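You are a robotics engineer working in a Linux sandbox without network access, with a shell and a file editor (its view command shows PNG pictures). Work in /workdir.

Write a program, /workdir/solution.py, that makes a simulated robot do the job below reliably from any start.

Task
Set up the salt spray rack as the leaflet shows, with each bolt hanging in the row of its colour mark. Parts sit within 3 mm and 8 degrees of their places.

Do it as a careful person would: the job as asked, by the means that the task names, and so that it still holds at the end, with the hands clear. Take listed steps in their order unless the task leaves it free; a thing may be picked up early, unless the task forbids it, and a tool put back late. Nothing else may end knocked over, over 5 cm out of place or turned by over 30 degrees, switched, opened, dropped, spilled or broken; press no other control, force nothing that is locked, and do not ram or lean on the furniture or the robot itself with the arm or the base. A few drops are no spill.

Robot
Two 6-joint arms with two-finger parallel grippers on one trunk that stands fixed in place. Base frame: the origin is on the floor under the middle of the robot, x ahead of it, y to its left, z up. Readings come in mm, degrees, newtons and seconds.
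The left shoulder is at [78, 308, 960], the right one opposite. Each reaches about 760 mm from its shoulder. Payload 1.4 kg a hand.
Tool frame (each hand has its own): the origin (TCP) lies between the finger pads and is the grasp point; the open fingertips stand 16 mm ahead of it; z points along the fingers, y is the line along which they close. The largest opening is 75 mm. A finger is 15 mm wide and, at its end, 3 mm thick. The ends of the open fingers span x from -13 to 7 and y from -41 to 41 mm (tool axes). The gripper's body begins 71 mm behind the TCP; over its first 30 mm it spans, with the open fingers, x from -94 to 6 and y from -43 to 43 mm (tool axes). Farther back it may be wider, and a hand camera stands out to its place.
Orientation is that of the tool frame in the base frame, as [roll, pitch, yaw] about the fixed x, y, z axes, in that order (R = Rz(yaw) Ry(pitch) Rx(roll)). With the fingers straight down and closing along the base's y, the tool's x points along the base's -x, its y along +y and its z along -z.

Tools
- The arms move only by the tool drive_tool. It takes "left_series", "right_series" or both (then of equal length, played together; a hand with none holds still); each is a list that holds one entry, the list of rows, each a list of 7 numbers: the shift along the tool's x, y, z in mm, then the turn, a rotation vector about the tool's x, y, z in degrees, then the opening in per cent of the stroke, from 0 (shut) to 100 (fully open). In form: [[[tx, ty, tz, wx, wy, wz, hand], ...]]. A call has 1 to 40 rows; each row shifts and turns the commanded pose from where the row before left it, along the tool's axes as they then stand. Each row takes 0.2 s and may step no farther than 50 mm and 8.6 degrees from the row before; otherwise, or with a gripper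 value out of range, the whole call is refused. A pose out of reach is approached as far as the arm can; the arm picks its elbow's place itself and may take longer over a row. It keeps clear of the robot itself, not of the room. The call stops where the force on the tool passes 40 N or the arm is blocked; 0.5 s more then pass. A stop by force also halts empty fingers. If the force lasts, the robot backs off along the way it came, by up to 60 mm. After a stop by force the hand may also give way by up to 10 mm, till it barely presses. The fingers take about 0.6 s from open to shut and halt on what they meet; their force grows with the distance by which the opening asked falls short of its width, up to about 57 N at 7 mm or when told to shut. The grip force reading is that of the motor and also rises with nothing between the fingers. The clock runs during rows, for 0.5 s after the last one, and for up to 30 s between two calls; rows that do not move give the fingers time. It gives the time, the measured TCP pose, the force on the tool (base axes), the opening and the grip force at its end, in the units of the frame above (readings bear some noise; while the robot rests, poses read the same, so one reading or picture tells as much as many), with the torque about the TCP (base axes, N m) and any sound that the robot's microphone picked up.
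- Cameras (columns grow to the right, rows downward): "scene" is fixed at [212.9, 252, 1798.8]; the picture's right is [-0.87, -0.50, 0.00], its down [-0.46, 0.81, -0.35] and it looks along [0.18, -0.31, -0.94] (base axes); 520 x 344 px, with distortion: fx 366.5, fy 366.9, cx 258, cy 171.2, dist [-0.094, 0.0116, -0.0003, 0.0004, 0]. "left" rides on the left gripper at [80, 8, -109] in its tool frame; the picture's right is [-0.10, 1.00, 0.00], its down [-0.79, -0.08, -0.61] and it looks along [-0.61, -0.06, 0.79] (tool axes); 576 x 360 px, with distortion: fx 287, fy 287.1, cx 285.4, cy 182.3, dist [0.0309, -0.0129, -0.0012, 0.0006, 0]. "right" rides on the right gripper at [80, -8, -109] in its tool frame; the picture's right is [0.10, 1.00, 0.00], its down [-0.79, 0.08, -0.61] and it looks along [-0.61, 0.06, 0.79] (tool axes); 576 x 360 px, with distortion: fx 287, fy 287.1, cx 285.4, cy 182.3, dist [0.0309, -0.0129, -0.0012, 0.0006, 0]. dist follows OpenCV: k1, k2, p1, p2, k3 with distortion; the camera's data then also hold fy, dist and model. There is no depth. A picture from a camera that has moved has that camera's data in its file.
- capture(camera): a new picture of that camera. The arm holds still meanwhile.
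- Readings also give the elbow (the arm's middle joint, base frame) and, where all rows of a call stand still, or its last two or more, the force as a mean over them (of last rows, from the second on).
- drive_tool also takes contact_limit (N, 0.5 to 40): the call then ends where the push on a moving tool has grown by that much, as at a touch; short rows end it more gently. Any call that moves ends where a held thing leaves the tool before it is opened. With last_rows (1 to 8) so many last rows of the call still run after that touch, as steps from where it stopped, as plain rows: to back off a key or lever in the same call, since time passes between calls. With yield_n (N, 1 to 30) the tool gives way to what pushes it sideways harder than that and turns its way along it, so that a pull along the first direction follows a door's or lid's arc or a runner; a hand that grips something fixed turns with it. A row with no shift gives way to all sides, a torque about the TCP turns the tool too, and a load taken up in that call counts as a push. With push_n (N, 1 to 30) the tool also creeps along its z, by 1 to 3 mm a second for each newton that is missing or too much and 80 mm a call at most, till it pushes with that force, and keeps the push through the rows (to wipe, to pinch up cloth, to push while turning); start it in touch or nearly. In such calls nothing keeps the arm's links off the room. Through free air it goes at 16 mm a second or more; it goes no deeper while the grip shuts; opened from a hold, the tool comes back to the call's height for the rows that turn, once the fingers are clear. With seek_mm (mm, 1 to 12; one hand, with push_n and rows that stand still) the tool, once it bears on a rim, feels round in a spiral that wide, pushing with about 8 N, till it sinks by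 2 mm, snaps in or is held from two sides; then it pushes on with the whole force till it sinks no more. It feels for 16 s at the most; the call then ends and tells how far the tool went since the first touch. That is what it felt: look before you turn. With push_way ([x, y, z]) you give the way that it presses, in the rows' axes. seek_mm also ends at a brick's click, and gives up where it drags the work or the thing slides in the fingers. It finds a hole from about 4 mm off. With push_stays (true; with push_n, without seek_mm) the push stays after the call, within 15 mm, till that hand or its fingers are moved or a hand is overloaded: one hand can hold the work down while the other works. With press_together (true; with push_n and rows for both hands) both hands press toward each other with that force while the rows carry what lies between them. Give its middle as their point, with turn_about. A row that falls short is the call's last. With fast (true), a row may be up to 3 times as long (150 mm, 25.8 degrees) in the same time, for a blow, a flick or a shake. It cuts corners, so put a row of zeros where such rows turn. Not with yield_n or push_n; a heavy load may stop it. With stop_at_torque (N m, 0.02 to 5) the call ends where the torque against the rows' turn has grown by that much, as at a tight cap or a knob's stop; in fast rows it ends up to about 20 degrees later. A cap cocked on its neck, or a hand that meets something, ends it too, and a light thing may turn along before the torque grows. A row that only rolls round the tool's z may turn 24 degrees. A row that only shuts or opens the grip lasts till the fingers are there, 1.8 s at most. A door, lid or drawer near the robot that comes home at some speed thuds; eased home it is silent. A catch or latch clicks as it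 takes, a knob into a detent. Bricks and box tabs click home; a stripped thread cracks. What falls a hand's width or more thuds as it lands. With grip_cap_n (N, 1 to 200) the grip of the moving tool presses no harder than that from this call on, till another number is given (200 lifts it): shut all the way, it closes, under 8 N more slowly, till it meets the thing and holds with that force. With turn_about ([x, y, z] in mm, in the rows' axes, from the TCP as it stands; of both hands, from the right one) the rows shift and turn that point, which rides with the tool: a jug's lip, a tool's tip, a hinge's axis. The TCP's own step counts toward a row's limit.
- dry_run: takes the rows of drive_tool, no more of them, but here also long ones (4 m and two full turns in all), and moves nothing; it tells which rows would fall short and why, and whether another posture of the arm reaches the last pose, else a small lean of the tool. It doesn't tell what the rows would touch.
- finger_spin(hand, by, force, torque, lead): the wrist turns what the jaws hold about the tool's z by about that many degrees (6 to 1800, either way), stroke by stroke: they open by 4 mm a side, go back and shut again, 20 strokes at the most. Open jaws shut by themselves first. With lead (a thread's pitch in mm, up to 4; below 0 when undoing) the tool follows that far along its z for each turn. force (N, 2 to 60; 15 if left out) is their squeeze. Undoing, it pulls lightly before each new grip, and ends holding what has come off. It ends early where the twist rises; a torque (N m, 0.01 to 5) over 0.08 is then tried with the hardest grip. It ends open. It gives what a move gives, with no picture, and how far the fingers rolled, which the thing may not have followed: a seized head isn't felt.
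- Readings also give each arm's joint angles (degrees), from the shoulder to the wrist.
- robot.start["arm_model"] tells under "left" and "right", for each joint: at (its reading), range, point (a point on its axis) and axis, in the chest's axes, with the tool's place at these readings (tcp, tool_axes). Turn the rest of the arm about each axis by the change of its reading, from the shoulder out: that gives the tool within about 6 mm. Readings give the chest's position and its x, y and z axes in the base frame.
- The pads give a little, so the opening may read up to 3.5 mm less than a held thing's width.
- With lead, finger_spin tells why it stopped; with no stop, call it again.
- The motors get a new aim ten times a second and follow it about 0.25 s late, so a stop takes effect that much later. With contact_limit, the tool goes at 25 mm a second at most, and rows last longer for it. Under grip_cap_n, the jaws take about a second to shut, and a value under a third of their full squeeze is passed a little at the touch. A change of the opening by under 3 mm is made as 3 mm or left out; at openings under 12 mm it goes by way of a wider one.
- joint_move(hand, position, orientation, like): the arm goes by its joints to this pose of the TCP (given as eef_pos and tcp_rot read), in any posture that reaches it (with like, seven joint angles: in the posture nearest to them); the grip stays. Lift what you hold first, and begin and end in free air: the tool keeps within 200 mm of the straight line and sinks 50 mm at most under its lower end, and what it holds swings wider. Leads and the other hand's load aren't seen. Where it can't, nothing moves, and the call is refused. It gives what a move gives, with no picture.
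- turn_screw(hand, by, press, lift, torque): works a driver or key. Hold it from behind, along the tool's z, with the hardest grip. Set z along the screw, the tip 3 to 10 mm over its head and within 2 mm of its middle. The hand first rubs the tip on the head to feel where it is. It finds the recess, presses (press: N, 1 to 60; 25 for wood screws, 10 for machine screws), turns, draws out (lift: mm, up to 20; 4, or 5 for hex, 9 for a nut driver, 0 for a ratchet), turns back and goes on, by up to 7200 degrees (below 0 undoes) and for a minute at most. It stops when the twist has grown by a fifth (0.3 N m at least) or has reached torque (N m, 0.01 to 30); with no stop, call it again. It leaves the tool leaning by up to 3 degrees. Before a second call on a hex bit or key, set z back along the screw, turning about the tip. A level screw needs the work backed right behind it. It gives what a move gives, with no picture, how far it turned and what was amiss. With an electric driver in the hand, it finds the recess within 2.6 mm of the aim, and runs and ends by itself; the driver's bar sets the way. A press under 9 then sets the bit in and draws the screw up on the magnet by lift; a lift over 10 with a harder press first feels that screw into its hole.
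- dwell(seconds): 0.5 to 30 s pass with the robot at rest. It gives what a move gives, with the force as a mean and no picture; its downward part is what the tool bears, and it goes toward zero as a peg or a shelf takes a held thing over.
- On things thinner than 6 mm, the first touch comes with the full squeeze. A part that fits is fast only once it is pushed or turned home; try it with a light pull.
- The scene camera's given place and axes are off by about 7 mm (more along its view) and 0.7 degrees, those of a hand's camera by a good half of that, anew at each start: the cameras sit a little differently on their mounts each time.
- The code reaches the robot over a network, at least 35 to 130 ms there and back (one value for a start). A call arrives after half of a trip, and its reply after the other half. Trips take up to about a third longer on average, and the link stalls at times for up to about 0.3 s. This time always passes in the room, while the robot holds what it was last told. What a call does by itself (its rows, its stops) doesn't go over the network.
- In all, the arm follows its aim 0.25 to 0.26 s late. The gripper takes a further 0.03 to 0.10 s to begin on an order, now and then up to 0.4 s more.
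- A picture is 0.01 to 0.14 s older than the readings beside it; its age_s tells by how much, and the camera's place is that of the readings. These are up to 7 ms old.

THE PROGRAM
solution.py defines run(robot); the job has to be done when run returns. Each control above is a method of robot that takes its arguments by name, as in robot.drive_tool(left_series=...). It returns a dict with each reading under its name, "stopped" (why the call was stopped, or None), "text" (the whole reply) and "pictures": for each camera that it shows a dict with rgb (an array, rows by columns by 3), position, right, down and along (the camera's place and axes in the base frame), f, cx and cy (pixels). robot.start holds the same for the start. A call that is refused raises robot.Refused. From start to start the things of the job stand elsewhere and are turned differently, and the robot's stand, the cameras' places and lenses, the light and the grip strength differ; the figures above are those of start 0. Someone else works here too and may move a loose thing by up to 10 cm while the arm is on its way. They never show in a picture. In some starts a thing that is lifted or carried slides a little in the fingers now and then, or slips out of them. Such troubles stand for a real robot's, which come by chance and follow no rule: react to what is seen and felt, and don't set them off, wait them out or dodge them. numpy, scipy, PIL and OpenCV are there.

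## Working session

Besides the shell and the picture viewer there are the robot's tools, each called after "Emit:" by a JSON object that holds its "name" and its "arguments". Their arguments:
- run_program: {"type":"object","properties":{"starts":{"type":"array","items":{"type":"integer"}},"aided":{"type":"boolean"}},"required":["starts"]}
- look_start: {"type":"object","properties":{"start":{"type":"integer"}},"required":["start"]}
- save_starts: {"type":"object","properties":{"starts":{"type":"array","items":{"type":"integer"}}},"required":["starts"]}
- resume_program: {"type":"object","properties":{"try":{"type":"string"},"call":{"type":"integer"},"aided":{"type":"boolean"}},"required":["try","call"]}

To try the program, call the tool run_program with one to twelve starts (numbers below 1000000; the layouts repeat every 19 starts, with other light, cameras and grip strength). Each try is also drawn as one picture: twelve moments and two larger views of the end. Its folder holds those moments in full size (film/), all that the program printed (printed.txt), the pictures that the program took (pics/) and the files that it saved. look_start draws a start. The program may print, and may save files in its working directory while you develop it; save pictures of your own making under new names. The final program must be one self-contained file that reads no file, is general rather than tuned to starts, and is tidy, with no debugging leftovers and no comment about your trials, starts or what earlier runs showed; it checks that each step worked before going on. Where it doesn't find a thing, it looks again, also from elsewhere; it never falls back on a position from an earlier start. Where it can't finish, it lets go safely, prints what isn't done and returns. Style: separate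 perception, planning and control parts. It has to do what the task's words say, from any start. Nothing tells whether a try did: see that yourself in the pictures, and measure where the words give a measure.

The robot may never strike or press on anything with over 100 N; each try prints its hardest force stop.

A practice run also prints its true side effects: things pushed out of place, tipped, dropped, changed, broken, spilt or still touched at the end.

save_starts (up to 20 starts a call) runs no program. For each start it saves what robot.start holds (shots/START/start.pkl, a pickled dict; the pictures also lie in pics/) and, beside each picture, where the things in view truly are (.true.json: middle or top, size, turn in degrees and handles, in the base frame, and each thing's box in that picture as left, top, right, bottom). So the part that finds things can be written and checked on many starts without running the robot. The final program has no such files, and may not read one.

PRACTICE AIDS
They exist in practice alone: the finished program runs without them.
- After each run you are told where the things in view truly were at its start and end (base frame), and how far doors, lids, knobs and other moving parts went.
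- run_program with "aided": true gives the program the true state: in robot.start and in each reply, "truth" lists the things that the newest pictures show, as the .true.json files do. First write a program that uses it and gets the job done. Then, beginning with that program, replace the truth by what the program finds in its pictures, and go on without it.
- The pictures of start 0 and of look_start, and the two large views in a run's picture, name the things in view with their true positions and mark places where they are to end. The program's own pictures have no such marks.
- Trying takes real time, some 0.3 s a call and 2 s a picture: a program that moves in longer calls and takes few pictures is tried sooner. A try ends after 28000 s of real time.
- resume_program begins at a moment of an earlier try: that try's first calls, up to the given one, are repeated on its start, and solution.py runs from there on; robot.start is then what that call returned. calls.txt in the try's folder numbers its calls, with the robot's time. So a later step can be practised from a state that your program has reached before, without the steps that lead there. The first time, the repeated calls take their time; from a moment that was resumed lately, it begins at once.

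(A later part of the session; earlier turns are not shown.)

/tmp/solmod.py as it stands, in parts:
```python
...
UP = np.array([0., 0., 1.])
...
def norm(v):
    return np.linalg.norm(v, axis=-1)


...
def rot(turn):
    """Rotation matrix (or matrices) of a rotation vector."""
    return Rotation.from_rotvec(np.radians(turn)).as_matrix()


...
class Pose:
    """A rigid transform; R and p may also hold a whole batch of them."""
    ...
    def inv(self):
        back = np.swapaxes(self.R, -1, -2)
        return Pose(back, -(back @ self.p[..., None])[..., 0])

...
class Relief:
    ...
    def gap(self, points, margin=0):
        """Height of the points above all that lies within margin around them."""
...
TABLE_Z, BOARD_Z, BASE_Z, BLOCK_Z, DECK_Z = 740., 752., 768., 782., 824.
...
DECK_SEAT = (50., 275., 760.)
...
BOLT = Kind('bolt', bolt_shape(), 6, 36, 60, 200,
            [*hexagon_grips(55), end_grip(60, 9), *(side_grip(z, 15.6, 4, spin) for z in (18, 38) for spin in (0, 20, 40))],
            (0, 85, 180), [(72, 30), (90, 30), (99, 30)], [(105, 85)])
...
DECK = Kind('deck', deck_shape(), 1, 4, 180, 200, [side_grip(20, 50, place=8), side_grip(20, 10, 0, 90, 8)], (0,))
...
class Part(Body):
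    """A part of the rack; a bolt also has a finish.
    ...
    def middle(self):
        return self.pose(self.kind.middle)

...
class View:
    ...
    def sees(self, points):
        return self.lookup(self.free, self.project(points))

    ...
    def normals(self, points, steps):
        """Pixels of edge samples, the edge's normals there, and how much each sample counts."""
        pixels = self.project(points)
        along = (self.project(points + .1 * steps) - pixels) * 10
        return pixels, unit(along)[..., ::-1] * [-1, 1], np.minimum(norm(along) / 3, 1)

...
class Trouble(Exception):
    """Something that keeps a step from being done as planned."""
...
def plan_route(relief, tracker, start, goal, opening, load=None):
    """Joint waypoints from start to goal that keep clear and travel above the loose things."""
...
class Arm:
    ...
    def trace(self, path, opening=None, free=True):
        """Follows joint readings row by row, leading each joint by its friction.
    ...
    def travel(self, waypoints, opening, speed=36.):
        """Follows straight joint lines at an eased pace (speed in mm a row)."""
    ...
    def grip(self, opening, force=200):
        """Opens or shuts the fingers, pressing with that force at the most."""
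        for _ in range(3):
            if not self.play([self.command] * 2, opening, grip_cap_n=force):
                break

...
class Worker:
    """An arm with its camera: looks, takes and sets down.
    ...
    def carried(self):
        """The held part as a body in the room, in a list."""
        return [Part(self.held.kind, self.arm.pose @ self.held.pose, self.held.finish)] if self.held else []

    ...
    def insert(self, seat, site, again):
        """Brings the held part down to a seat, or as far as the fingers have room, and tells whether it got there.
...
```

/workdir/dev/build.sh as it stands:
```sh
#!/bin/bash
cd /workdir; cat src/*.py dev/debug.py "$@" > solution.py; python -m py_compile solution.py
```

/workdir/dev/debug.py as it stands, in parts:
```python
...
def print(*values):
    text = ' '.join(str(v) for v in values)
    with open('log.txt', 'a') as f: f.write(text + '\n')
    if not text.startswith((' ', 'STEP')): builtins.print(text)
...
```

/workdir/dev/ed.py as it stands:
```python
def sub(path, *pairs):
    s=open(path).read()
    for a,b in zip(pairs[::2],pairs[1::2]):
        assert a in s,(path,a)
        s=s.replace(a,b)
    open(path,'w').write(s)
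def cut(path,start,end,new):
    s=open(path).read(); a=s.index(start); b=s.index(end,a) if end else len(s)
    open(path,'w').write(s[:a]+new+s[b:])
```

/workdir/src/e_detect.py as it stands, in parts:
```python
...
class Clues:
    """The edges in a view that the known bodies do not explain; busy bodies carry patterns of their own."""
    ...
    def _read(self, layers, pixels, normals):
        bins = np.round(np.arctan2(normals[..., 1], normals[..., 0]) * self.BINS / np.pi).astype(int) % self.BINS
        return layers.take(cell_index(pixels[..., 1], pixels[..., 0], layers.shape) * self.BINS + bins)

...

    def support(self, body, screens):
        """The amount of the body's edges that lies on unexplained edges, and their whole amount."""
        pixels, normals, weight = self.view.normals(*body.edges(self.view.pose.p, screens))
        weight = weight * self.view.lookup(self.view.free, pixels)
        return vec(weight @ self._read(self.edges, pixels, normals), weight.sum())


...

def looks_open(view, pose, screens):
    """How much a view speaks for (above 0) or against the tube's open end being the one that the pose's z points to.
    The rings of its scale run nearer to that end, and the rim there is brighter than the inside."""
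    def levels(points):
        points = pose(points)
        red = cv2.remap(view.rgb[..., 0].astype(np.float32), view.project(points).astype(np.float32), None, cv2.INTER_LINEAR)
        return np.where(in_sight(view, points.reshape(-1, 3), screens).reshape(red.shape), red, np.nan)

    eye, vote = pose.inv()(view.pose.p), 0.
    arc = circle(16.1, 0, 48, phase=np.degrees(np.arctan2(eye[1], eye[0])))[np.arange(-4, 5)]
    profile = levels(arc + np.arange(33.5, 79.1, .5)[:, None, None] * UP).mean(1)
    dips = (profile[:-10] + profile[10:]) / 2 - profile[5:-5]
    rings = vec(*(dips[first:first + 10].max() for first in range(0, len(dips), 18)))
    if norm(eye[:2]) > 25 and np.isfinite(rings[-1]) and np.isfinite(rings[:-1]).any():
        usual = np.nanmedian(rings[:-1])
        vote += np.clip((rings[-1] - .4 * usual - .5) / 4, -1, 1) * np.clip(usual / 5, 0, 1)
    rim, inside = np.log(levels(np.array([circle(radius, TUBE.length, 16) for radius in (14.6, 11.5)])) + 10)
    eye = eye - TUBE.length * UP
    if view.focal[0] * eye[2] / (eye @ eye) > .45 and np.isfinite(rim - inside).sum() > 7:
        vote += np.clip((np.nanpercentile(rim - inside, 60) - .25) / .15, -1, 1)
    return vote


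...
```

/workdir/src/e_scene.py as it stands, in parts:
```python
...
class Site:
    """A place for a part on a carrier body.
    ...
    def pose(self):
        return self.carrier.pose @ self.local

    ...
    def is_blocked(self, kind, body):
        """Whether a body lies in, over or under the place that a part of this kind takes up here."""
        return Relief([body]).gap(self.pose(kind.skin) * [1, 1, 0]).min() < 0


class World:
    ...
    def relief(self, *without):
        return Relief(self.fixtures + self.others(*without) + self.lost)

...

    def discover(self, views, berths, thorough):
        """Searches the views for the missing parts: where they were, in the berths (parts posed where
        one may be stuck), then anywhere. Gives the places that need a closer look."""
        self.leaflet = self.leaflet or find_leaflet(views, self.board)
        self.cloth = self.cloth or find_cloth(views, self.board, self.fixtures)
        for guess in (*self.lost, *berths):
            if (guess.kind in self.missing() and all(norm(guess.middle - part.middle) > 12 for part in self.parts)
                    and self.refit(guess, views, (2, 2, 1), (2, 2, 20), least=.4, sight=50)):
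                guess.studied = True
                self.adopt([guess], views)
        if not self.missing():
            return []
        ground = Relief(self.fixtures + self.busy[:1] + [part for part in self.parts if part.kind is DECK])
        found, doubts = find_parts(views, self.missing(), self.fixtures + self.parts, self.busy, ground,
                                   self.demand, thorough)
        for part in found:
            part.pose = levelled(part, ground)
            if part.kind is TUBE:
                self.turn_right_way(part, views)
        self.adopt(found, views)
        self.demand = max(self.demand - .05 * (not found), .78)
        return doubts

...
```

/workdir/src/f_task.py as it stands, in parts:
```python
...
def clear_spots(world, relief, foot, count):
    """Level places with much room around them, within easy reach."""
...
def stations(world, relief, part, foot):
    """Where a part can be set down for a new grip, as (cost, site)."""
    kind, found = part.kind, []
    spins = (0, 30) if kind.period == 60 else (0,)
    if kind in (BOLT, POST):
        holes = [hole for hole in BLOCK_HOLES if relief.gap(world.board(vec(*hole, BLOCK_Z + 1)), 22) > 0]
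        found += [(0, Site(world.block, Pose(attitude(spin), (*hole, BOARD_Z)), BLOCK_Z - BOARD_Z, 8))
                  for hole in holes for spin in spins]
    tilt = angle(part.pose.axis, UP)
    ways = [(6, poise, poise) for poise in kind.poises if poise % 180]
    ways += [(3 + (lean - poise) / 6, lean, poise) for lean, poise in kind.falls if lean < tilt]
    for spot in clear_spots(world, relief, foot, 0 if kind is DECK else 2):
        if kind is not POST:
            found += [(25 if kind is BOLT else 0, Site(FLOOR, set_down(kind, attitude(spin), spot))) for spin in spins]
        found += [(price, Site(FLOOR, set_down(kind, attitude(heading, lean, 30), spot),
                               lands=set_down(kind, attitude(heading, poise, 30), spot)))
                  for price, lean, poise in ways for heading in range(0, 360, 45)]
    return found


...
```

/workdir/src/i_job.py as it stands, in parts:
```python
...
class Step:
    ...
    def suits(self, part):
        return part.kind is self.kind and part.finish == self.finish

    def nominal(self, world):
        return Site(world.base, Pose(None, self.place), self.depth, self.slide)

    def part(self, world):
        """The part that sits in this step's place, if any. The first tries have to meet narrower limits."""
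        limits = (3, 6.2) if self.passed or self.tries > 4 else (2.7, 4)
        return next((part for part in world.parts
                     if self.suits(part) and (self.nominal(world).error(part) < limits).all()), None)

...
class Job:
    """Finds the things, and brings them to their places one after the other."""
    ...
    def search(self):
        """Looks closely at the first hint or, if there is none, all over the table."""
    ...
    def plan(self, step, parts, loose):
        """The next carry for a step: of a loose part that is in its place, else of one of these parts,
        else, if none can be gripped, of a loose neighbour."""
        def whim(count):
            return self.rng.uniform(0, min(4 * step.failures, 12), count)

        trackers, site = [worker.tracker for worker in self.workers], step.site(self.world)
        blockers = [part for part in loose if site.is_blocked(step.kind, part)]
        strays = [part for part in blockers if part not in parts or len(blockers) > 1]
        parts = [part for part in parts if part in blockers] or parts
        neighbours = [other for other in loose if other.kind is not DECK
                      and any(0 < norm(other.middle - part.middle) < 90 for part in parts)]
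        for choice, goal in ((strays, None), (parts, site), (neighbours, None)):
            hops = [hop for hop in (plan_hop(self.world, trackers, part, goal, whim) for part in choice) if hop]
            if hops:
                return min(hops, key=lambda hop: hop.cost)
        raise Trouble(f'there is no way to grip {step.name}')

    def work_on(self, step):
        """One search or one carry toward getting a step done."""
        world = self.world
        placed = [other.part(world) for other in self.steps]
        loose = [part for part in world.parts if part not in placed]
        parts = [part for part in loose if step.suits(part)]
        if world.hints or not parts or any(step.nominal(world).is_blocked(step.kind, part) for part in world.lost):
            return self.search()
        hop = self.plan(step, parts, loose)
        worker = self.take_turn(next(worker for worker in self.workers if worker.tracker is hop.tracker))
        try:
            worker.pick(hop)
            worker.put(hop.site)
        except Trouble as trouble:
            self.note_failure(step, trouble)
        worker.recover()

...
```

```bash
cd /workdir/dev; cat > e1.py <<'E'
from ed import *
sub('/workdir/src/e_detect.py', '''    def support(self, body, screens):
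''', '''    def rate_poses(self, points, steps, poses, blur):
        """How near the edge samples come to unexplained edges, in each of many poses."""
        near = cv2.GaussianBlur(cv2.dilate(self.edges, np.ones((2 * blur + 1,) * 2, np.uint8)), (0, 0), blur / 2)
        layers = (near - np.maximum(cv2.blur(near, (41, 41)), .1)) * self.view.free[..., None]
        batches = (poses[first:first + 4000] for first in range(0, len(poses.p), 4000))
        return np.concatenate([self._read(layers, *self.view.normals(batch(points), steps @ batch.inv().R)[:2]).sum(1)
                               for batch in batches])

    def support(self, body, screens):
''', '''def looks_open(view, pose, screens):
''', '''def guess_fallen_deck(last, clues):
    """The best rough pose of the deck at any slant near its last pose: poses are drawn, rated,
    and drawn again ever nearer to the best ones."""
    rng, shape = np.random.default_rng(), DECK.shape
    upper = np.flatnonzero((shape.points[:, 2] > 7) & (shape.tangents[:, 2] == 0))[::3]
    drawn = rng.uniform((-80, -80, TABLE_Z, -45, -45, -60), (80, 80, DECK_Z + 25, 45, 45, 60), (60000, 6))
    for blur in (5, 5, 4, 4, 3, 3, 2, 2):
        poses = Pose(rot(drawn[:, 3:]) @ last.R, drawn[:, :3] + last.p * [1, 1, 0])
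        order = np.argsort(-sum(clue.rate_poses(shape.points[upper], shape.tangents[upper], poses, blur) for clue in clues))
        drawn = (drawn[order[:100]] + rng.normal(0, .65 * blur, (30, 100, 6))).reshape(-1, 6)
    return poses[order[0]]


def looks_open(view, pose, screens):
''')
sub('/workdir/src/e_scene.py', '''        for guess in (*self.lost, *berths):
''', '''        for guess in (*self.fallen_decks(views), *self.lost, *berths):
''', '''    def discover(self, views, berths, thorough):
''', '''    def fallen_decks(self, views):
        """If the deck is lost: guesses of how it may hang between the posts or lean on something."""
        for deck in [part for part in self.lost if part.kind is DECK][-1:]:
            near = sorted((view for view in views if view.sees(deck.middle * [1, 1, 0] + BLOCK_Z * UP)),
                          key=lambda view: norm(view.pose.p - deck.middle))
            if len(near) > 1:
                clues = [Clues(view, self.fixtures + self.parts, self.busy) for view in near[:4]]
                yield Part(DECK, guess_fallen_deck(deck.pose, clues))

    def discover(self, views, berths, thorough):
''')
sub('/workdir/src/f_task.py', '''    kind, found = part.kind, []
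''', '''    kind, found = part.kind, []
    if kind is DECK:
        seat = Site(world.block, Pose(None, DECK_SEAT))
        return [(0, seat)] if relief.gap(seat.pose(kind.skin), 6).min() > 0 else []
''', "clear_spots(world, relief, foot, 0 if kind is DECK else 2)", "clear_spots(world, relief, foot, 2)")
sub('/workdir/src/i_job.py', '''        if world.hints or not parts or any(step.nominal(world).is_blocked(step.kind, part) for part in world.lost):
            return self.search()
        hop = self.plan(step, parts, loose)
''', '''        blockers = [part for part in loose + world.lost if step.nominal(world).is_blocked(step.kind, part)]
        if any(part in world.lost for part in blockers):
            parts = []
        if world.hints or not parts and all(part in world.lost or step.suits(part) for part in blockers):
            return self.search()
        hop = self.plan(step, parts, loose)
''', '''        raise Trouble(f'there is no way to grip {step.name}')
''', '''        self.world.hints += [part.middle for part in (strays + parts)[:1]]
        raise Trouble(f'there is no way to grip {step.name}')
''')
E
python e1.py; cat > drops.py <<'E'


DROP = dict(chance=dict(nut=.3, post=.15, deck=.8, bolt=.2, tube=.3, funnel=.3), most=4, late=.5, stop=None)
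_rng, _go, _dropped = np.random.default_rng(), Worker.go, []
def go(self, joints, opening=None):
    import inspect as ins
    arm = self.arm
    if (self.held and ins.stack()[1].function == 'hover' and len(_dropped) < DROP['most'] and not getattr(self.held, 'diced', 0)
            and _dropped.count(self.held.kind.name) < (2 if self.held.kind is BOLT else 1)):
        self.held.diced = 1
        if _rng.random() < DROP['chance'].get(self.held.kind.name, 0):
            route = plan_route(self.world.relief(), self.tracker, arm.joints, joints, arm.opening, self.held.pose(self.held.kind.skin[::4]))
            if route is not None:
                paths = []
                arm.trace = lambda path, opening: paths.append(path)
                arm.travel(route, arm.order); del arm.trace
                path = paths[0]; n = len(path)
                k = int(np.clip(_rng.uniform(.6, 1) * n if _rng.random() < DROP['late'] else _rng.uniform(1, .6 * n), 1, n - 1))
                arm.trace(path[:k])
                try: arm.trace(path[k:k + 2], arm.opening + 14)
                except Trouble: pass
                arm.grip(0); _dropped.append(self.held.kind.name)
                raise Trouble(f'FORCED DROP at row {k} of {n}, {self.carried()[0].middle.round()}')
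    return _go(self, joints, opening)
Worker.go = go
_work = Job.work_on
def work_on(self, step):
    if DROP['stop'] and DROP['stop'] in step.name: raise SystemExit
    _work(self, step)
Job.work_on = work_on
_run = run
def run(robot):
    try: _run(robot)
    except SystemExit: print('stopped for practice')
E
echo "DROP.update(chance=dict(deck=1), late=1, stop='zinc')" > cfg.py; cd ..; bash dev/build.sh dev/drops.py dev/cfg.py
```

```text
(no output)
```

Emit:
{"name": "run_program", "arguments": {"starts": [152,156,161,159]}}

```text
start 152: the program ran to its end; ended at 377 s after 214 calls; force stops 0; side effects: none; picture: runs/028_start152/film.png
truly, at the start (base frame, mm): plated sample nut middle [679.0, -213.0, 747.0], turned 103.0 degrees; plated sample nut middle [578.0, -465.0, 759.0], turned -10.0 degrees; rack post middle [430.0, 265.0, 792.0], turned -90.0 degrees; rack post middle [430.0, 213.0, 792.0], turned -90.0 degrees; rack post middle [430.0, 161.0, 792.0], turned -90.0 degrees; rack post middle [430.0, 109.0, 792.0], turned -90.0 degrees; rack deck middle [560.0, 190.0, 775.0], turned -90.0 degrees; zinc sample bolt middle [633.0, -351.0, 782.0], turned 69.0 degrees; zinc sample bolt middle [477.0, -347.0, 782.0], turned 123.0 degrees; yellow sample bolt middle [365.0, -192.0, 770.0], turned -142.0 degrees; yellow sample bolt middle [458.0, -270.0, 782.0], turned -101.0 degrees; black sample bolt middle [655.0, -453.0, 770.0], turned -39.0 degrees; black sample bolt middle [363.0, -467.0, 770.0], turned -67.0 degrees; fog collector tube middle [318.0, -358.0, 756.0], turned -94.0 degrees; fog collector funnel middle [471.0, -503.0, 764.0], turned 76.0 degrees; salt spray rack base middle [510.0, -85.0, 770.0],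 turned -90.0 degrees
truly, at the end (base frame, mm): plated sample nut middle [475.0, -205.0, 775.0], turned -151.0 degrees; plated sample nut middle [475.0, -159.0, 775.0], turned -28.0 degrees; rack post middle [466.0, 36.0, 796.0], turned -120.0 degrees; rack post middle [554.0, 36.0, 796.0], turned -106.0 degrees; rack post middle [466.0, -114.0, 796.0], turned -121.0 degrees; rack post middle [554.0, -114.0, 796.0], turned -101.0 degrees; rack deck middle [510.0, -39.0, 839.0], turned -90.0 degrees; zinc sample bolt middle [633.0, -351.0, 782.0], turned 69.0 degrees; zinc sample bolt middle [477.0, -347.0, 782.0], turned 123.0 degrees; yellow sample bolt middle [458.0, -270.0, 782.0], turned -101.0 degrees; black sample bolt middle [655.0, -453.0, 770.0], turned -39.0 degrees; black sample bolt middle [363.0, -467.0, 770.0], turned -67.0 degrees; fog collector tube middle [318.0, -358.0, 756.0], turned -94.0 degrees; fog collector funnel middle [471.0, -503.0, 764.0], turned 76.0 degrees; salt spray rack base middle [510.0, -86.0, 770.0], turned -90.0 degrees; salt spray rack work board middle [510.0, -85.0, 761.0], turned -90.0 degrees
Trouble with the deck: FORCED DROP at row 10 of 11, [520. -39. 874.]
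stopped for practice

start 156: the program ran to its end; ended at 352 s after 196 calls; force stops 0; side effects: none; picture: runs/028_start156/film.png
truly, at the start (base frame, mm): plated sample nut middle [409.0, -514.0, 747.0], turned -89.0 degrees; plated sample nut middle [346.0, -444.0, 759.0], turned -164.0 degrees; rack post middle [380.0, 265.0, 792.0], turned -90.0 degrees; rack post middle [380.0, 213.0, 792.0], turned -90.0 degrees; rack post middle [380.0, 161.0, 792.0], turned -90.0 degrees; rack post middle [380.0, 109.0, 792.0], turned -90.0 degrees; rack deck middle [510.0, 190.0, 775.0], turned -90.0 degrees; zinc sample bolt middle [526.0, -255.0, 782.0], turned 95.0 degrees; zinc sample bolt middle [621.0, -378.0, 770.0], turned 27.0 degrees; yellow sample bolt middle [531.0, -478.0, 760.0], turned -3.0 degrees; yellow sample bolt middle [605.0, -435.0, 770.0], turned -12.0 degrees; black sample bolt middle [290.0, -391.0, 770.0], turned 153.0 degrees; black sample bolt middle [343.0, -220.0, 782.0], turned 45.0 degrees; fog collector tube middle [295.0, -236.0, 782.0], turned 91.0 degrees; fog collector funnel middle [607.0, -248.0, 764.0], turned -127.0 degrees; salt spray rack base middle [460.0, -85.0, 770.0], turned -90.0 degrees
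truly, at the end (base frame, mm): plated sample nut middle [425.0, -159.0, 775.0], turned -30.0 degrees; plated sample nut middle [425.0, -204.0, 775.0], turned -150.0 degrees; rack post middle [416.0, -113.0, 796.0], turned -136.0 degrees; rack post middle [504.0, 37.0, 796.0], turned -102.0 degrees; rack post middle [416.0, 37.0, 796.0], turned -102.0 degrees; rack post middle [504.0, -113.0, 796.0], turned -121.0 degrees; rack deck middle [460.0, -38.0, 839.0], turned -90.0 degrees; zinc sample bolt middle [526.0, -255.0, 782.0], turned 95.0 degrees; zinc sample bolt middle [621.0, -378.0, 770.0], turned 27.0 degrees; yellow sample bolt middle [531.0, -478.0, 760.0], turned -3.0 degrees; yellow sample bolt middle [605.0, -435.0, 770.0], turned -12.0 degrees; black sample bolt middle [343.0, -220.0, 782.0], turned 45.0 degrees; fog collector tube middle [295.0, -236.0, 782.0], turned 91.0 degrees; fog collector funnel middle [607.0, -248.0, 764.0], turned -127.0 degrees; salt spray rack base middle [460.0, -85.0, 770.0], turned -90.0 degrees; salt spray rack work board middle [460.0, -85.0, 761.0], turned -90.0 degrees
Trouble with the deck: FORCED DROP at row 8 of 11, [481. -12. 872.]
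stopped for practice

start 161: the program ran to its end; ended at 320 s after 181 calls; force stops 0; side effects: none; picture: runs/028_start161/film.png
truly, at the start (base frame, mm): plated sample nut middle [490.0, -409.0, 747.0], turned 21.0 degrees; plated sample nut middle [354.0, -269.0, 747.0], turned 164.0 degrees; rack post middle [430.0, 365.0, 792.0], turned -90.0 degrees; rack post middle [430.0, 313.0, 792.0], turned -90.0 degrees; rack post middle [430.0, 261.0, 792.0], turned -90.0 degrees; rack post middle [430.0, 209.0, 792.0], turned -90.0 degrees; rack deck middle [560.0, 290.0, 775.0], turned -90.0 degrees; zinc sample bolt middle [429.0, -243.0, 782.0], turned -146.0 degrees; zinc sample bolt middle [493.0, -308.0, 782.0], turned 91.0 degrees; yellow sample bolt middle [652.0, -311.0, 770.0], turned -88.0 degrees; yellow sample bolt middle [413.0, -404.0, 770.0], turned -68.0 degrees; black sample bolt middle [686.0, -255.0, 770.0], turned 82.0 degrees; black sample bolt middle [504.0, -361.0, 782.0], turned 92.0 degrees; fog collector tube middle [334.0, -206.0, 756.0], turned 119.0 degrees; fog collector funnel middle [653.0, -157.0, 764.0], turned 78.0 degrees; salt spray rack work board middle [510.0, 15.0, 761.0], turned -90.0 degrees
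truly, at the end (base frame, mm): plated sample nut middle [473.0, -59.0, 775.0], turned -150.0 degrees; plated sample nut middle [474.0, -104.0, 775.0], turned -150.0 degrees; rack post middle [466.0, -13.0, 796.0], turned -150.0 degrees; rack post middle [554.0, 137.0, 796.0], turned -103.0 degrees; rack post middle [466.0, 137.0, 796.0], turned -124.0 degrees; rack post middle [554.0, -13.0, 796.0], turned -105.0 degrees; rack deck middle [510.0, 62.0, 839.0], turned -90.0 degrees; zinc sample bolt middle [429.0, -243.0, 782.0], turned -146.0 degrees; zinc sample bolt middle [493.0, -308.0, 782.0], turned 91.0 degrees; yellow sample bolt middle [652.0, -311.0, 770.0], turned -88.0 degrees; yellow sample bolt middle [413.0, -404.0, 770.0], turned -68.0 degrees; black sample bolt middle [686.0, -255.0, 770.0], turned 82.0 degrees; black sample bolt middle [504.0, -361.0, 782.0], turned 92.0 degrees; fog collector tube middle [334.0, -206.0, 756.0], turned 119.0 degrees; fog collector funnel middle [653.0, -157.0, 764.0], turned 78.0 degrees; salt spray rack base middle [510.0, 15.0, 770.0], turned -90.0 degrees
Trouble with the deck: FORCED DROP at row 9 of 11, [523.  73. 866.]
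stopped for practice

start 159: the program ran to its end; ended at 489 s after 262 calls; force stops 0; side effects: none; picture: runs/028_start159/film.png
truly, at the start (base frame, mm): plated sample nut middle [308.0, -172.0, 759.0], turned -109.0 degrees; plated sample nut middle [489.0, -124.0, 759.0], turned 59.0 degrees; rack post middle [280.0, 365.0, 792.0], turned -90.0 degrees; rack post middle [280.0, 313.0, 792.0], turned -90.0 degrees; rack post middle [280.0, 261.0, 792.0], turned -90.0 degrees; rack post middle [280.0, 209.0, 792.0], turned -90.0 degrees; rack deck middle [410.0, 290.0, 775.0], turned -90.0 degrees; zinc sample bolt middle [369.0, -343.0, 782.0], turned -16.0 degrees; zinc sample bolt middle [548.0, -241.0, 750.0], turned 40.0 degrees; yellow sample bolt middle [189.0, -163.0, 770.0], turned 135.0 degrees; yellow sample bolt middle [240.0, -423.0, 770.0], turned -123.0 degrees; black sample bolt middle [337.0, -240.0, 782.0], turned -87.0 degrees; black sample bolt middle [338.0, -417.0, 770.0], turned 128.0 degrees; fog collector tube middle [513.0, -321.0, 782.0], turned 42.0 degrees; fog collector funnel middle [203.0, -312.0, 764.0], turned -15.0 degrees; salt spray rack base middle [360.0, 15.0, 770.0], turned -90.0 degrees
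truly, at the end (base frame, mm): plated sample nut middle [325.0, -59.0, 775.0], turned -151.0 degrees; plated sample nut middle [325.0, -104.0, 775.0], turned 29.0 degrees; rack post middle [405.0, -13.0, 796.0], turned -150.0 degrees; rack post middle [317.0, 137.0, 796.0], turned -118.0 degrees; rack post middle [316.0, -13.0, 796.0], turned -121.0 degrees; rack post middle [404.0, 137.0, 796.0], turned -106.0 degrees; rack deck middle [361.0, 62.0, 839.0], turned -90.0 degrees; zinc sample bolt middle [369.0, -343.0, 782.0], turned -16.0 degrees; zinc sample bolt middle [548.0, -241.0, 750.0], turned 40.0 degrees; yellow sample bolt middle [189.0, -163.0, 770.0], turned 135.0 degrees; yellow sample bolt middle [240.0, -423.0, 770.0], turned -123.0 degrees; black sample bolt middle [337.0, -240.0, 782.0], turned -87.0 degrees; black sample bolt middle [338.0, -417.0, 770.0], turned 128.0 degrees; fog collector tube middle [513.0, -321.0, 782.0], turned 42.0 degrees; fog collector funnel middle [203.0, -312.0, 764.0], turned -15.0 degrees; salt spray rack base middle [361.0, 15.0, 770.0], turned -90.0 degrees
Trouble with the deck: FORCED DROP at row 8 of 11, [366.  65. 865.]
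stopped for practice
```

```bash
cd /workdir; for s in 152 156 161 159; do echo == $s; awk '/FORCED/{p=1} p' runs/028_start$s/log.txt | grep -E "STEP|found|lost|hop|placed|refit deck|gripped|seen" | cut -c1-150; done
```

```text
== 152
STEP the deck (0, 47.0, 824.0) try 2
    refit deck 0.72 1315 [-0.56  0.45  0.46  0.5   1.05  0.93]
  found deck None [514.39 -20.3  834.13] [-0.   -0.07  1.  ]
STEP the deck (0, 47.0, 824.0) try 3
  hop 5.2 take 3.5 direct 5.2 arm -1 width 50 at 17.0 tilt 30 skew 0 goal
    refit deck 0.62 326 [ 0.04  0.03 -0.08  0.05  0.25  0.17]
    gripped 49.6 56.8
    refit deck 0.59 244 [-0.08 -0.13 -0.02 -0.06 -0.27  0.28]
    placed [0.16 0.4 ]
STEP a zinc bolt (34, 92.0, 781.7) try 1
== 156
STEP the deck (0, 47.0, 824.0) try 2
    refit deck 0.65 1555 [-0.45  0.28 -0.51  0.11  0.55  0.44]
  found deck None [481.94  49.83 807.34] [-0.62  0.18  0.76]
STEP the deck (0, 47.0, 824.0) try 3
  hop 6.5 take 3.9 direct 6.5 arm -1 width 50 at 17.0 tilt 55 skew 0 goal
    refit deck 0.62 324 [ 0.15  0.24 -0.16 -0.07  0.27 -0.2 ]
    gripped 49.7 55.9
    refit deck 0.65 329 [-0.16 -0.11  0.14  0.13  0.34  0.29]
    placed [0.22 0.47]
STEP a zinc bolt (34, 92.0, 781.7) try 1
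== 161
STEP the deck (0, 47.0, 824.0) try 2
    refit deck 0.7 1488 [ 0.2  -0.65  0.16 -0.86  0.78 -0.29]
  found deck None [532.58 107.86 804.5 ] [-0.3  -0.18  0.94]
STEP the deck (0, 47.0, 824.0) try 3
  hop 4.5 take 3.3 direct 4.5 arm 1 width 50 at 17.0 tilt 44 skew 0 goal
    refit deck 0.66 317 [ 0.16  0.08 -0.01 -0.04  0.22  0.02]
    gripped 49.8 54.2
    refit deck 0.68 247 [-0.2  -0.06  0.04 -0.02 -0.29 -0.01]
    placed [0.23 0.29]
STEP a zinc bolt (34, 92.0, 781.7) try 1
== 159
STEP the deck (0, 47.0, 824.0) try 2
    refit deck 0.63 1580 [-0.52 -0.46  0.52 -0.61 -0.16  0.42]
  found deck None [366.75 133.89 807.  ] [-0.62  0.15  0.77]
STEP a post (-44.0, 122.0, 758.0) try 2
  hop 15.4 take 0.6 direct 1000.4 arm -1 width 16 at 53.0 tilt 22 skew 0 (array([ 441., -319.,  752.]), array([0., 0., 1.]))
  hop 14.8 take 0.5 direct 1000.5 arm 1 width 50 at 17.0 tilt 29 skew 0 (array([406., 281., 760.]), array([0., 0., 1.]))
    refit deck 0.65 311 [ 0.24  0.29 -0.22 -0.23  0.92  0.12]
    gripped 49.5 50.5
    refit deck 0.73 331 [ 0.17 -0.21  0.22 -0.02  0.19  0.29]
    placed [0.36 0.34]
STEP a post (-44.0, 122.0, 758.0) try 3
  hop 0.9 take 0.4 direct 0.9 arm 1 width 16 at 53.0 tilt 24 skew 0 goal
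    gripped 14.8 51.1
    placed [0.98 1.  ]
STEP the deck (0, 47.0, 824.0) try 3
  hop 1.9 take 1.3 direct 1.9 arm 1 width 50 at 17.0 tilt 0 skew 0 goal
    refit deck 0.66 338 [ 0.05 -0.08 -0.04 -0.2  -0.   -0.17]
    gripped 49.5 51.4
    refit deck 0.66 334 [ 0.16  0.27 -0.08  0.15  0.13  0.06]
    placed [0.32 0.21]
STEP a zinc bolt (34, 92.0, 781.7) try 1
```

```bash
cd /workdir; python - <<'E'
import sys; sys.path.insert(0,'dev')
from ed import *
sub('src/e_detect.py',"(-80, -80, TABLE_Z, -45, -45, -60), (80, 80, DECK_Z + 25, 45, 45, 60), (60000, 6)","(-80, -80, TABLE_Z, -55, -55, -55), (80, 80, DECK_Z + 25, 55, 55, 55), (80000, 6)")
E
echo "DROP.update(chance=dict(nut=.4, post=.25, deck=.3, bolt=.3, tube=.6, funnel=.6), most=6, late=.6)" > dev/cfg.py; bash dev/build.sh dev/drops.py dev/cfg.py
```

```text
(no output)
```

Emit:
{"name": "run_program", "arguments": {"starts": [153,154,157,160,165,170]}}

```text
start 153: the program ran to its end; ended at 892 s after 473 calls; force stops 0; side effects: none; picture: runs/029_start153/film.png
truly, at the start (base frame, mm): plated sample nut middle [515.0, -461.0, 759.0], turned -25.0 degrees; plated sample nut middle [356.0, -188.0, 747.0], turned -143.0 degrees; rack post middle [430.0, 265.0, 792.0], turned -90.0 degrees; rack post middle [430.0, 213.0, 792.0], turned -90.0 degrees; rack post middle [430.0, 161.0, 792.0], turned -90.0 degrees; rack post middle [430.0, 109.0, 792.0], turned -90.0 degrees; rack deck middle [560.0, 190.0, 775.0], turned -90.0 degrees; zinc sample bolt middle [353.0, -305.0, 770.0], turned -13.0 degrees; zinc sample bolt middle [679.0, -228.0, 770.0], turned 15.0 degrees; yellow sample bolt middle [467.0, -496.0, 770.0], turned 75.0 degrees; yellow sample bolt middle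 [694.0, -325.0, 770.0], turned -178.0 degrees; black sample bolt middle [481.0, -289.0, 782.0], turned -117.0 degrees; black sample bolt middle [412.0, -206.0, 782.0], turned 42.0 degrees; fog collector tube middle [353.0, -240.0, 782.0], turned 8.0 degrees; fog collector funnel middle [390.0, -477.0, 776.0], turned 125.0 degrees; salt spray rack work board middle [510.0, -85.0, 761.0], turned -90.0 degrees
truly, at the end (base frame, mm): plated sample nut middle [475.0, -159.0, 775.0], turned -90.0 degrees; plated sample nut middle [474.0, -204.0, 775.0], turned 30.0 degrees; rack post middle [554.0, 36.0, 796.0], turned -122.0 degrees; rack post middle [466.0, -114.0, 796.0], turned -122.0 degrees; rack post middle [466.0, 36.0, 796.0], turned -105.0 degrees; rack post middle [554.0, -114.0, 796.0], turned -121.0 degrees; rack deck middle [510.0, -39.0, 839.0], turned -90.0 degrees; zinc sample bolt middle [476.0, 7.0, 812.0], turned 89.0 degrees; zinc sample bolt middle [544.0, 6.0, 812.0], turned 91.0 degrees; yellow sample bolt middle [544.0, -39.0, 812.0], turned 89.0 degrees; yellow sample bolt middle [476.0, -39.0, 812.0], turned -150.0 degrees; black sample bolt middle [476.0, -84.0, 812.0], turned -91.0 degrees; black sample bolt middle [545.0, -84.0, 812.0], turned 89.0 degrees; fog collector tube middle [538.0, -183.0, 799.0], turned 9.0 degrees; fog collector funnel middle [538.0, -182.0, 854.0], turned 171.0 degrees
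Trouble with a nut: FORCED DROP at row 3 of 15, [ 495. -416.  879.]
Trouble with a zinc bolt: FORCED DROP at row 3 of 15, [ 371. -287.  895.]
Trouble with a zinc bolt: FORCED DROP at row 9 of 13, [ 296. -614.  822.]
Trouble with a yellow bolt: the bolt has moved
The rack is set up.

start 154: the program ran to its end; ended at 1288 s after 578 calls; force stops 0; side effects: fograck post1 on the floor; picture: runs/029_start154/film.png
truly, at the start (base frame, mm): plated sample nut middle [558.0, -280.0, 747.0], turned -137.0 degrees; plated sample nut middle [392.0, -583.0, 747.0], turned -32.0 degrees; rack post middle [330.0, 215.0, 792.0], turned -90.0 degrees; rack post middle [330.0, 163.0, 792.0], turned -90.0 degrees; rack post middle [330.0, 111.0, 792.0], turned -90.0 degrees; rack post middle [330.0, 59.0, 792.0], turned -90.0 degrees; rack deck middle [460.0, 140.0, 775.0], turned -90.0 degrees; zinc sample bolt middle [259.0, -491.0, 770.0], turned 132.0 degrees; zinc sample bolt middle [338.0, -322.0, 782.0], turned -155.0 degrees; yellow sample bolt middle [254.0, -327.0, 770.0], turned 61.0 degrees; yellow sample bolt middle [536.0, -464.0, 782.0], turned 66.0 degrees; black sample bolt middle [550.0, -354.0, 770.0], turned -18.0 degrees; black sample bolt middle [250.0, -389.0, 770.0], turned -64.0 degrees; fog collector tube middle [284.0, -237.0, 794.0], turned 170.0 degrees; fog collector funnel middle [335.0, -495.0, 778.0], turned -90.0 degrees; salt spray rack base middle [410.0, -135.0, 770.0], turned -90.0 degrees
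truly, at the end (base frame, mm): plated sample nut middle [374.0, -253.0, 775.0], turned -150.0 degrees; plated sample nut middle [375.0, -208.0, 775.0], turned -30.0 degrees; rack post middle [366.0, -162.0, 796.0], turned -135.0 degrees; rack post middle [454.0, -13.0, 796.0], turned -106.0 degrees; rack post middle [454.0, -162.0, 796.0], turned -120.0 degrees; rack deck middle [460.0, 140.0, 775.0], turned -90.0 degrees; zinc sample bolt middle [259.0, -491.0, 770.0], turned 132.0 degrees; zinc sample bolt middle [338.0, -322.0, 782.0], turned -155.0 degrees; yellow sample bolt middle [254.0, -327.0, 770.0], turned 61.0 degrees; yellow sample bolt middle [536.0, -464.0, 782.0], turned 66.0 degrees; black sample bolt middle [550.0, -354.0, 770.0], turned -18.0 degrees; black sample bolt middle [250.0, -389.0, 770.0], turned -64.0 degrees; fog collector tube middle [284.0, -237.0, 794.0], turned 170.0 degrees; fog collector funnel middle [335.0, -495.0, 778.0], turned -90.0 degrees; orange cloth middle [529.0, -632.0, 761.0], its own corners [[596.0, -605.0, 757.0], [576.0, -717.0, 762.0], [583.0, -661.0, 792.0], [492.0, -546.0, 741.0]], 22% lying open; salt spray rack work board middle [410.0, -135.0, 761.0], turned -90.0 degrees
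Trouble with a post: FORCED DROP at row 2 of 11, [378. 134. 898.]
Giving up: too many tries for a post
Not done: a post
Not done: the deck
Not done: a zinc bolt
Not done: a zinc bolt
Not done: a yellow bolt
Not done: a yellow bolt
Not done: a black bolt
Not done: a black bolt
Not done: the collector tube
Not done: the funnel
The rack is not finished.

start 157: the program ran to its end; ended at 940 s after 569 calls; force stops 0; side effects: none; picture: runs/029_start157/film.png
truly, at the start (base frame, mm): plated sample nut middle [436.0, -368.0, 747.0], turned -96.0 degrees; plated sample nut middle [573.0, -39.0, 759.0], turned -156.0 degrees; rack post middle [380.0, 415.0, 792.0], turned -90.0 degrees; rack post middle [380.0, 363.0, 792.0], turned -90.0 degrees; rack post middle [380.0, 311.0, 792.0], turned -90.0 degrees; rack post middle [380.0, 259.0, 792.0], turned -90.0 degrees; rack deck middle [510.0, 340.0, 775.0], turned -90.0 degrees; zinc sample bolt middle [291.0, -253.0, 770.0], turned 93.0 degrees; zinc sample bolt middle [292.0, -127.0, 770.0], turned 170.0 degrees; yellow sample bolt middle [354.0, -66.0, 782.0], turned -46.0 degrees; yellow sample bolt middle [538.0, -110.0, 782.0], turned -68.0 degrees; black sample bolt middle [600.0, -221.0, 770.0], turned -155.0 degrees; black sample bolt middle [554.0, -301.0, 782.0], turned -88.0 degrees; fog collector tube middle [347.0, -205.0, 794.0], turned -4.0 degrees; fog collector funnel middle [294.0, -322.0, 764.0], turned 158.0 degrees; salt spray rack base middle [460.0, 65.0, 770.0], turned -90.0 degrees
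truly, at the end (base frame, mm): plated sample nut middle [426.0, -9.0, 775.0], turned 150.0 degrees; plated sample nut middle [426.0, -54.0, 775.0], turned -90.0 degrees; rack post middle [417.0, 187.0, 796.0], turned -119.0 degrees; rack post middle [505.0, 37.0, 796.0], turned -121.0 degrees; rack post middle [417.0, 37.0, 796.0], turned -120.0 degrees; rack deck middle [462.0, 112.0, 839.0], turned -90.0 degrees; zinc sample bolt middle [496.0, 156.0, 812.0], turned 90.0 degrees; zinc sample bolt middle [427.0, 157.0, 812.0], turned -30.0 degrees; yellow sample bolt middle [427.0, 111.0, 812.0], turned -90.0 degrees; yellow sample bolt middle [496.0, 112.0, 812.0], turned -30.0 degrees; black sample bolt middle [428.0, 66.0, 812.0], turned -89.0 degrees; black sample bolt middle [496.0, 66.0, 812.0], turned -30.0 degrees; fog collector tube middle [489.0, -33.0, 799.0], turned 11.0 degrees; fog collector funnel middle [489.0, -34.0, 854.0], turned 128.0 degrees; orange cloth middle [579.0, -432.0, 761.0], its own corners [[646.0, -405.0, 757.0], [626.0, -517.0, 762.0], [633.0, -461.0, 792.0], [542.0, -346.0, 741.0]], 22% lying open
Trouble with a nut: FORCED DROP at row 11 of 13, [435. -59. 819.]
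Trouble with a nut: the nut is not where it was
Trouble with a post: FORCED DROP at row 2 of 12, [411. 213. 890.]
Trouble with a zinc bolt: FORCED DROP at row 6 of 15, [420. -22. 909.]
Trouble with a zinc bolt: FORCED DROP at row 20 of 22, [441. 152. 895.]
Trouble with a yellow bolt: the hand does not fit where the bolt is to go
The rack is set up.

start 160: the program ran to its end; ended at 2376 s after 1140 calls; force stops 0; side effects: none; picture: runs/029_start160/film.png
truly, at the start (base frame, mm): plated sample nut middle [260.0, -394.0, 747.0], turned 89.0 degrees; plated sample nut middle [574.0, -184.0, 747.0], turned -119.0 degrees; rack post middle [330.0, 265.0, 792.0], turned -90.0 degrees; rack post middle [330.0, 213.0, 792.0], turned -90.0 degrees; rack post middle [330.0, 161.0, 792.0], turned -90.0 degrees; rack post middle [330.0, 109.0, 792.0], turned -90.0 degrees; rack deck middle [460.0, 190.0, 775.0], turned -90.0 degrees; zinc sample bolt middle [511.0, -193.0, 782.0], turned 25.0 degrees; zinc sample bolt middle [264.0, -343.0, 770.0], turned -115.0 degrees; yellow sample bolt middle [237.0, -268.0, 770.0], turned 81.0 degrees; yellow sample bolt middle [391.0, -511.0, 770.0], turned 79.0 degrees; black sample bolt middle [589.0, -406.0, 770.0], turned 48.0 degrees; black sample bolt middle [321.0, -505.0, 770.0], turned -146.0 degrees; fog collector tube middle [237.0, -453.0, 782.0], turned 11.0 degrees; fog collector funnel middle [558.0, -286.0, 764.0], turned -109.0 degrees; salt spray rack base middle [410.0, -85.0, 770.0], turned -90.0 degrees
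truly, at the end (base frame, mm): plated sample nut middle [374.0, -203.0, 775.0], turned 90.0 degrees; plated sample nut middle [376.0, -159.0, 775.0], turned -144.0 degrees; rack post middle [367.0, -112.0, 796.0], turned -136.0 degrees; rack post middle [455.0, 38.0, 796.0], turned -101.0 degrees; rack post middle [367.0, 37.0, 796.0], turned 170.0 degrees; rack post middle [455.0, -112.0, 796.0], turned -123.0 degrees; rack deck middle [411.0, -37.0, 839.0], turned -90.0 degrees; zinc sample bolt middle [445.0, 8.0, 812.0], turned 30.0 degrees; zinc sample bolt middle [376.0, -82.0, 812.0], turned 149.0 degrees; yellow sample bolt middle [444.0, -37.0, 812.0], turned -30.0 degrees; yellow sample bolt middle [377.0, -37.0, 812.0], turned 32.0 degrees; black sample bolt middle [376.0, 8.0, 812.0], turned 90.0 degrees; black sample bolt middle [445.0, -82.0, 812.0], turned -31.0 degrees; fog collector tube middle [439.0, -182.0, 799.0], turned 129.0 degrees; fog collector funnel middle [438.0, -182.0, 854.0], turned -94.0 degrees; orange cloth middle [528.0, -581.0, 761.0], its own corners [[595.0, -554.0, 757.0], [576.0, -667.0, 762.0], [583.0, -610.0, 792.0], [492.0, -496.0, 741.0]], 22% lying open
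Trouble with a nut: FORCED DROP at row 11 of 12, [ 362. -144.  819.]
Trouble with a post: FORCED DROP at row 1 of 13, [326. 161. 890.]
Trouble with the deck: FORCED DROP at row 7 of 11, [421.  13. 873.]
Trouble with a zinc bolt: FORCED DROP at row 5 of 12, [480. -89. 900.]
Trouble with a zinc bolt: FORCED DROP at row 10 of 17, [ 370. -109.  931.]
Trouble with a zinc bolt: there is no way to grip a zinc bolt
Trouble with a zinc bolt: the bolt is not where it was
Trouble with a yellow bolt: the bolt is not where it was
Trouble with a black bolt: the bolt does not go into its place
While setting the bolt aside: the bolt does not show where it was set down
Trouble with a black bolt: the hand does not fit where the bolt is to go
Trouble with the collector tube: FORCED DROP at row 12 of 16, [ 428. -169.  878.]
The rack is set up.

start 165: the program ran to its end; ended at 1048 s after 591 calls; force stops 0; side effects: none; picture: runs/029_start165/film.png
truly, at the start (base frame, mm): plated sample nut middle [369.0, -170.0, 759.0], turned 29.0 degrees; plated sample nut middle [600.0, -308.0, 754.0], turned -138.0 degrees; rack post middle [380.0, 315.0, 792.0], turned -90.0 degrees; rack post middle [380.0, 263.0, 792.0], turned -90.0 degrees; rack post middle [380.0, 211.0, 792.0], turned -90.0 degrees; rack post middle [380.0, 159.0, 792.0], turned -90.0 degrees; rack deck middle [510.0, 240.0, 775.0], turned -90.0 degrees; zinc sample bolt middle [384.0, -252.0, 782.0], turned -39.0 degrees; zinc sample bolt middle [343.0, -314.0, 782.0], turned 106.0 degrees; yellow sample bolt middle [385.0, -456.0, 770.0], turned -116.0 degrees; yellow sample bolt middle [570.0, -204.0, 782.0], turned 159.0 degrees; black sample bolt middle [601.0, -136.0, 770.0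], turned -142.0 degrees; black sample bolt middle [292.0, -321.0, 770.0], turned 177.0 degrees; fog collector tube middle [313.0, -443.0, 782.0], turned -28.0 degrees; fog collector funnel middle [385.0, -395.0, 778.0], turned -90.0 degrees; salt spray rack base middle [460.0, -35.0, 770.0], turned -90.0 degrees
truly, at the end (base frame, mm): plated sample nut middle [423.0, -108.0, 775.0], turned 30.0 degrees; plated sample nut middle [424.0, -153.0, 775.0], turned -151.0 degrees; rack post middle [505.0, 87.0, 796.0], turned -120.0 degrees; rack post middle [416.0, -62.0, 796.0], turned -135.0 degrees; rack post middle [417.0, 87.0, 796.0], turned 34.0 degrees; rack post middle [505.0, -63.0, 796.0], turned -121.0 degrees; rack deck middle [461.0, 12.0, 839.0], turned -90.0 degrees; zinc sample bolt middle [495.0, 57.0, 812.0], turned 31.0 degrees; zinc sample bolt middle [427.0, 57.0, 812.0], turned 30.0 degrees; yellow sample bolt middle [427.0, 13.0, 812.0], turned -151.0 degrees; black sample bolt middle [495.0, -33.0, 812.0], turned -89.0 degrees; black sample bolt middle [427.0, -33.0, 812.0], turned -89.0 degrees; orange cloth middle [579.0, -532.0, 761.0], its own corners [[646.0, -505.0, 757.0], [626.0, -617.0, 762.0], [633.0, -561.0, 792.0], [542.0, -446.0, 741.0]], 22% lying open
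Trouble with a post: FORCED DROP at row 4 of 10, [449. 155. 905.]
Trouble with a zinc bolt: FORCED DROP at row 9 of 16, [409. -50. 933.]
Trouble with a yellow bolt: FORCED DROP at row 8 of 11, [478.  24. 895.]
Trouble with the collector tube: FORCED DROP at row 11 of 16, [ 463. -127.  902.]
The rack is set up.

start 170: the program ran to its end; ended at 1632 s after 772 calls; force stops 0; side effects: none; picture: runs/029_start170/film.png
truly, at the start (base frame, mm): plated sample nut middle [362.0, -297.0, 759.0], turned 77.0 degrees; plated sample nut middle [594.0, -377.0, 747.0], turned 162.0 degrees; rack post middle [330.0, 265.0, 792.0], turned -90.0 degrees; rack post middle [330.0, 213.0, 792.0], turned -90.0 degrees; rack post middle [330.0, 161.0, 792.0], turned -90.0 degrees; rack post middle [330.0, 109.0, 792.0], turned -90.0 degrees; rack deck middle [460.0, 190.0, 775.0], turned -90.0 degrees; zinc sample bolt middle [237.0, -230.0, 770.0], turned 30.0 degrees; zinc sample bolt middle [519.0, -278.0, 782.0], turned 159.0 degrees; yellow sample bolt middle [494.0, -435.0, 782.0], turned 107.0 degrees; yellow sample bolt middle [255.0, -336.0, 770.0], turned 31.0 degrees; black sample bolt middle [610.0, -345.0, 750.0], turned 102.0 degrees; black sample bolt middle [584.0, -428.0, 770.0], turned 83.0 degrees; fog collector tube middle [241.0, -458.0, 782.0], turned 31.0 degrees; fog collector funnel middle [335.0, -445.0, 778.0], turned -90.0 degrees; salt spray rack base middle [410.0, -85.0, 770.0], turned -90.0 degrees
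truly, at the end (base frame, mm): plated sample nut middle [375.0, -158.0, 775.0], turned 89.0 degrees; plated sample nut middle [375.0, -204.0, 775.0], turned -89.0 degrees; rack post middle [366.0, 37.0, 796.0], turned -121.0 degrees; rack post middle [366.0, -113.0, 796.0], turned -135.0 degrees; rack post middle [454.0, 37.0, 796.0], turned -90.0 degrees; rack deck middle [410.0, -38.0, 839.0], turned -90.0 degrees; zinc sample bolt middle [444.0, 7.0, 812.0], turned 33.0 degrees; zinc sample bolt middle [377.0, 7.0, 812.0], turned -150.0 degrees; yellow sample bolt middle [444.0, -38.0, 812.0], turned 149.0 degrees; yellow sample bolt middle [376.0, -38.0, 812.0], turned 31.0 degrees; black sample bolt middle [376.0, -83.0, 812.0], turned 90.0 degrees; black sample bolt middle [444.0, -83.0, 812.0], turned 91.0 degrees; fog collector tube middle [438.0, -183.0, 799.0], turned -120.0 degrees; fog collector funnel middle [438.0, -185.0, 854.0], turned -44.0 degrees; orange cloth middle [529.0, -582.0, 761.0], its own corners [[596.0, -555.0, 757.0], [576.0, -667.0, 762.0], [583.0, -611.0, 792.0], [492.0, -496.0, 741.0]], 22% lying open
Trouble with the deck: FORCED DROP at row 10 of 11, [424. -37. 869.]
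Trouble with a zinc bolt: FORCED DROP at row 9 of 12, [459.  -3. 893.]
Trouble with a zinc bolt: FORCED DROP at row 8 of 14, [405. -80. 925.]
Trouble with the collector tube: FORCED DROP at row 15 of 16, [ 444. -183.  834.]
Trouble with the funnel: FORCED DROP at row 3 of 12, [ 394. -383.  883.]
The rack is set up.
```

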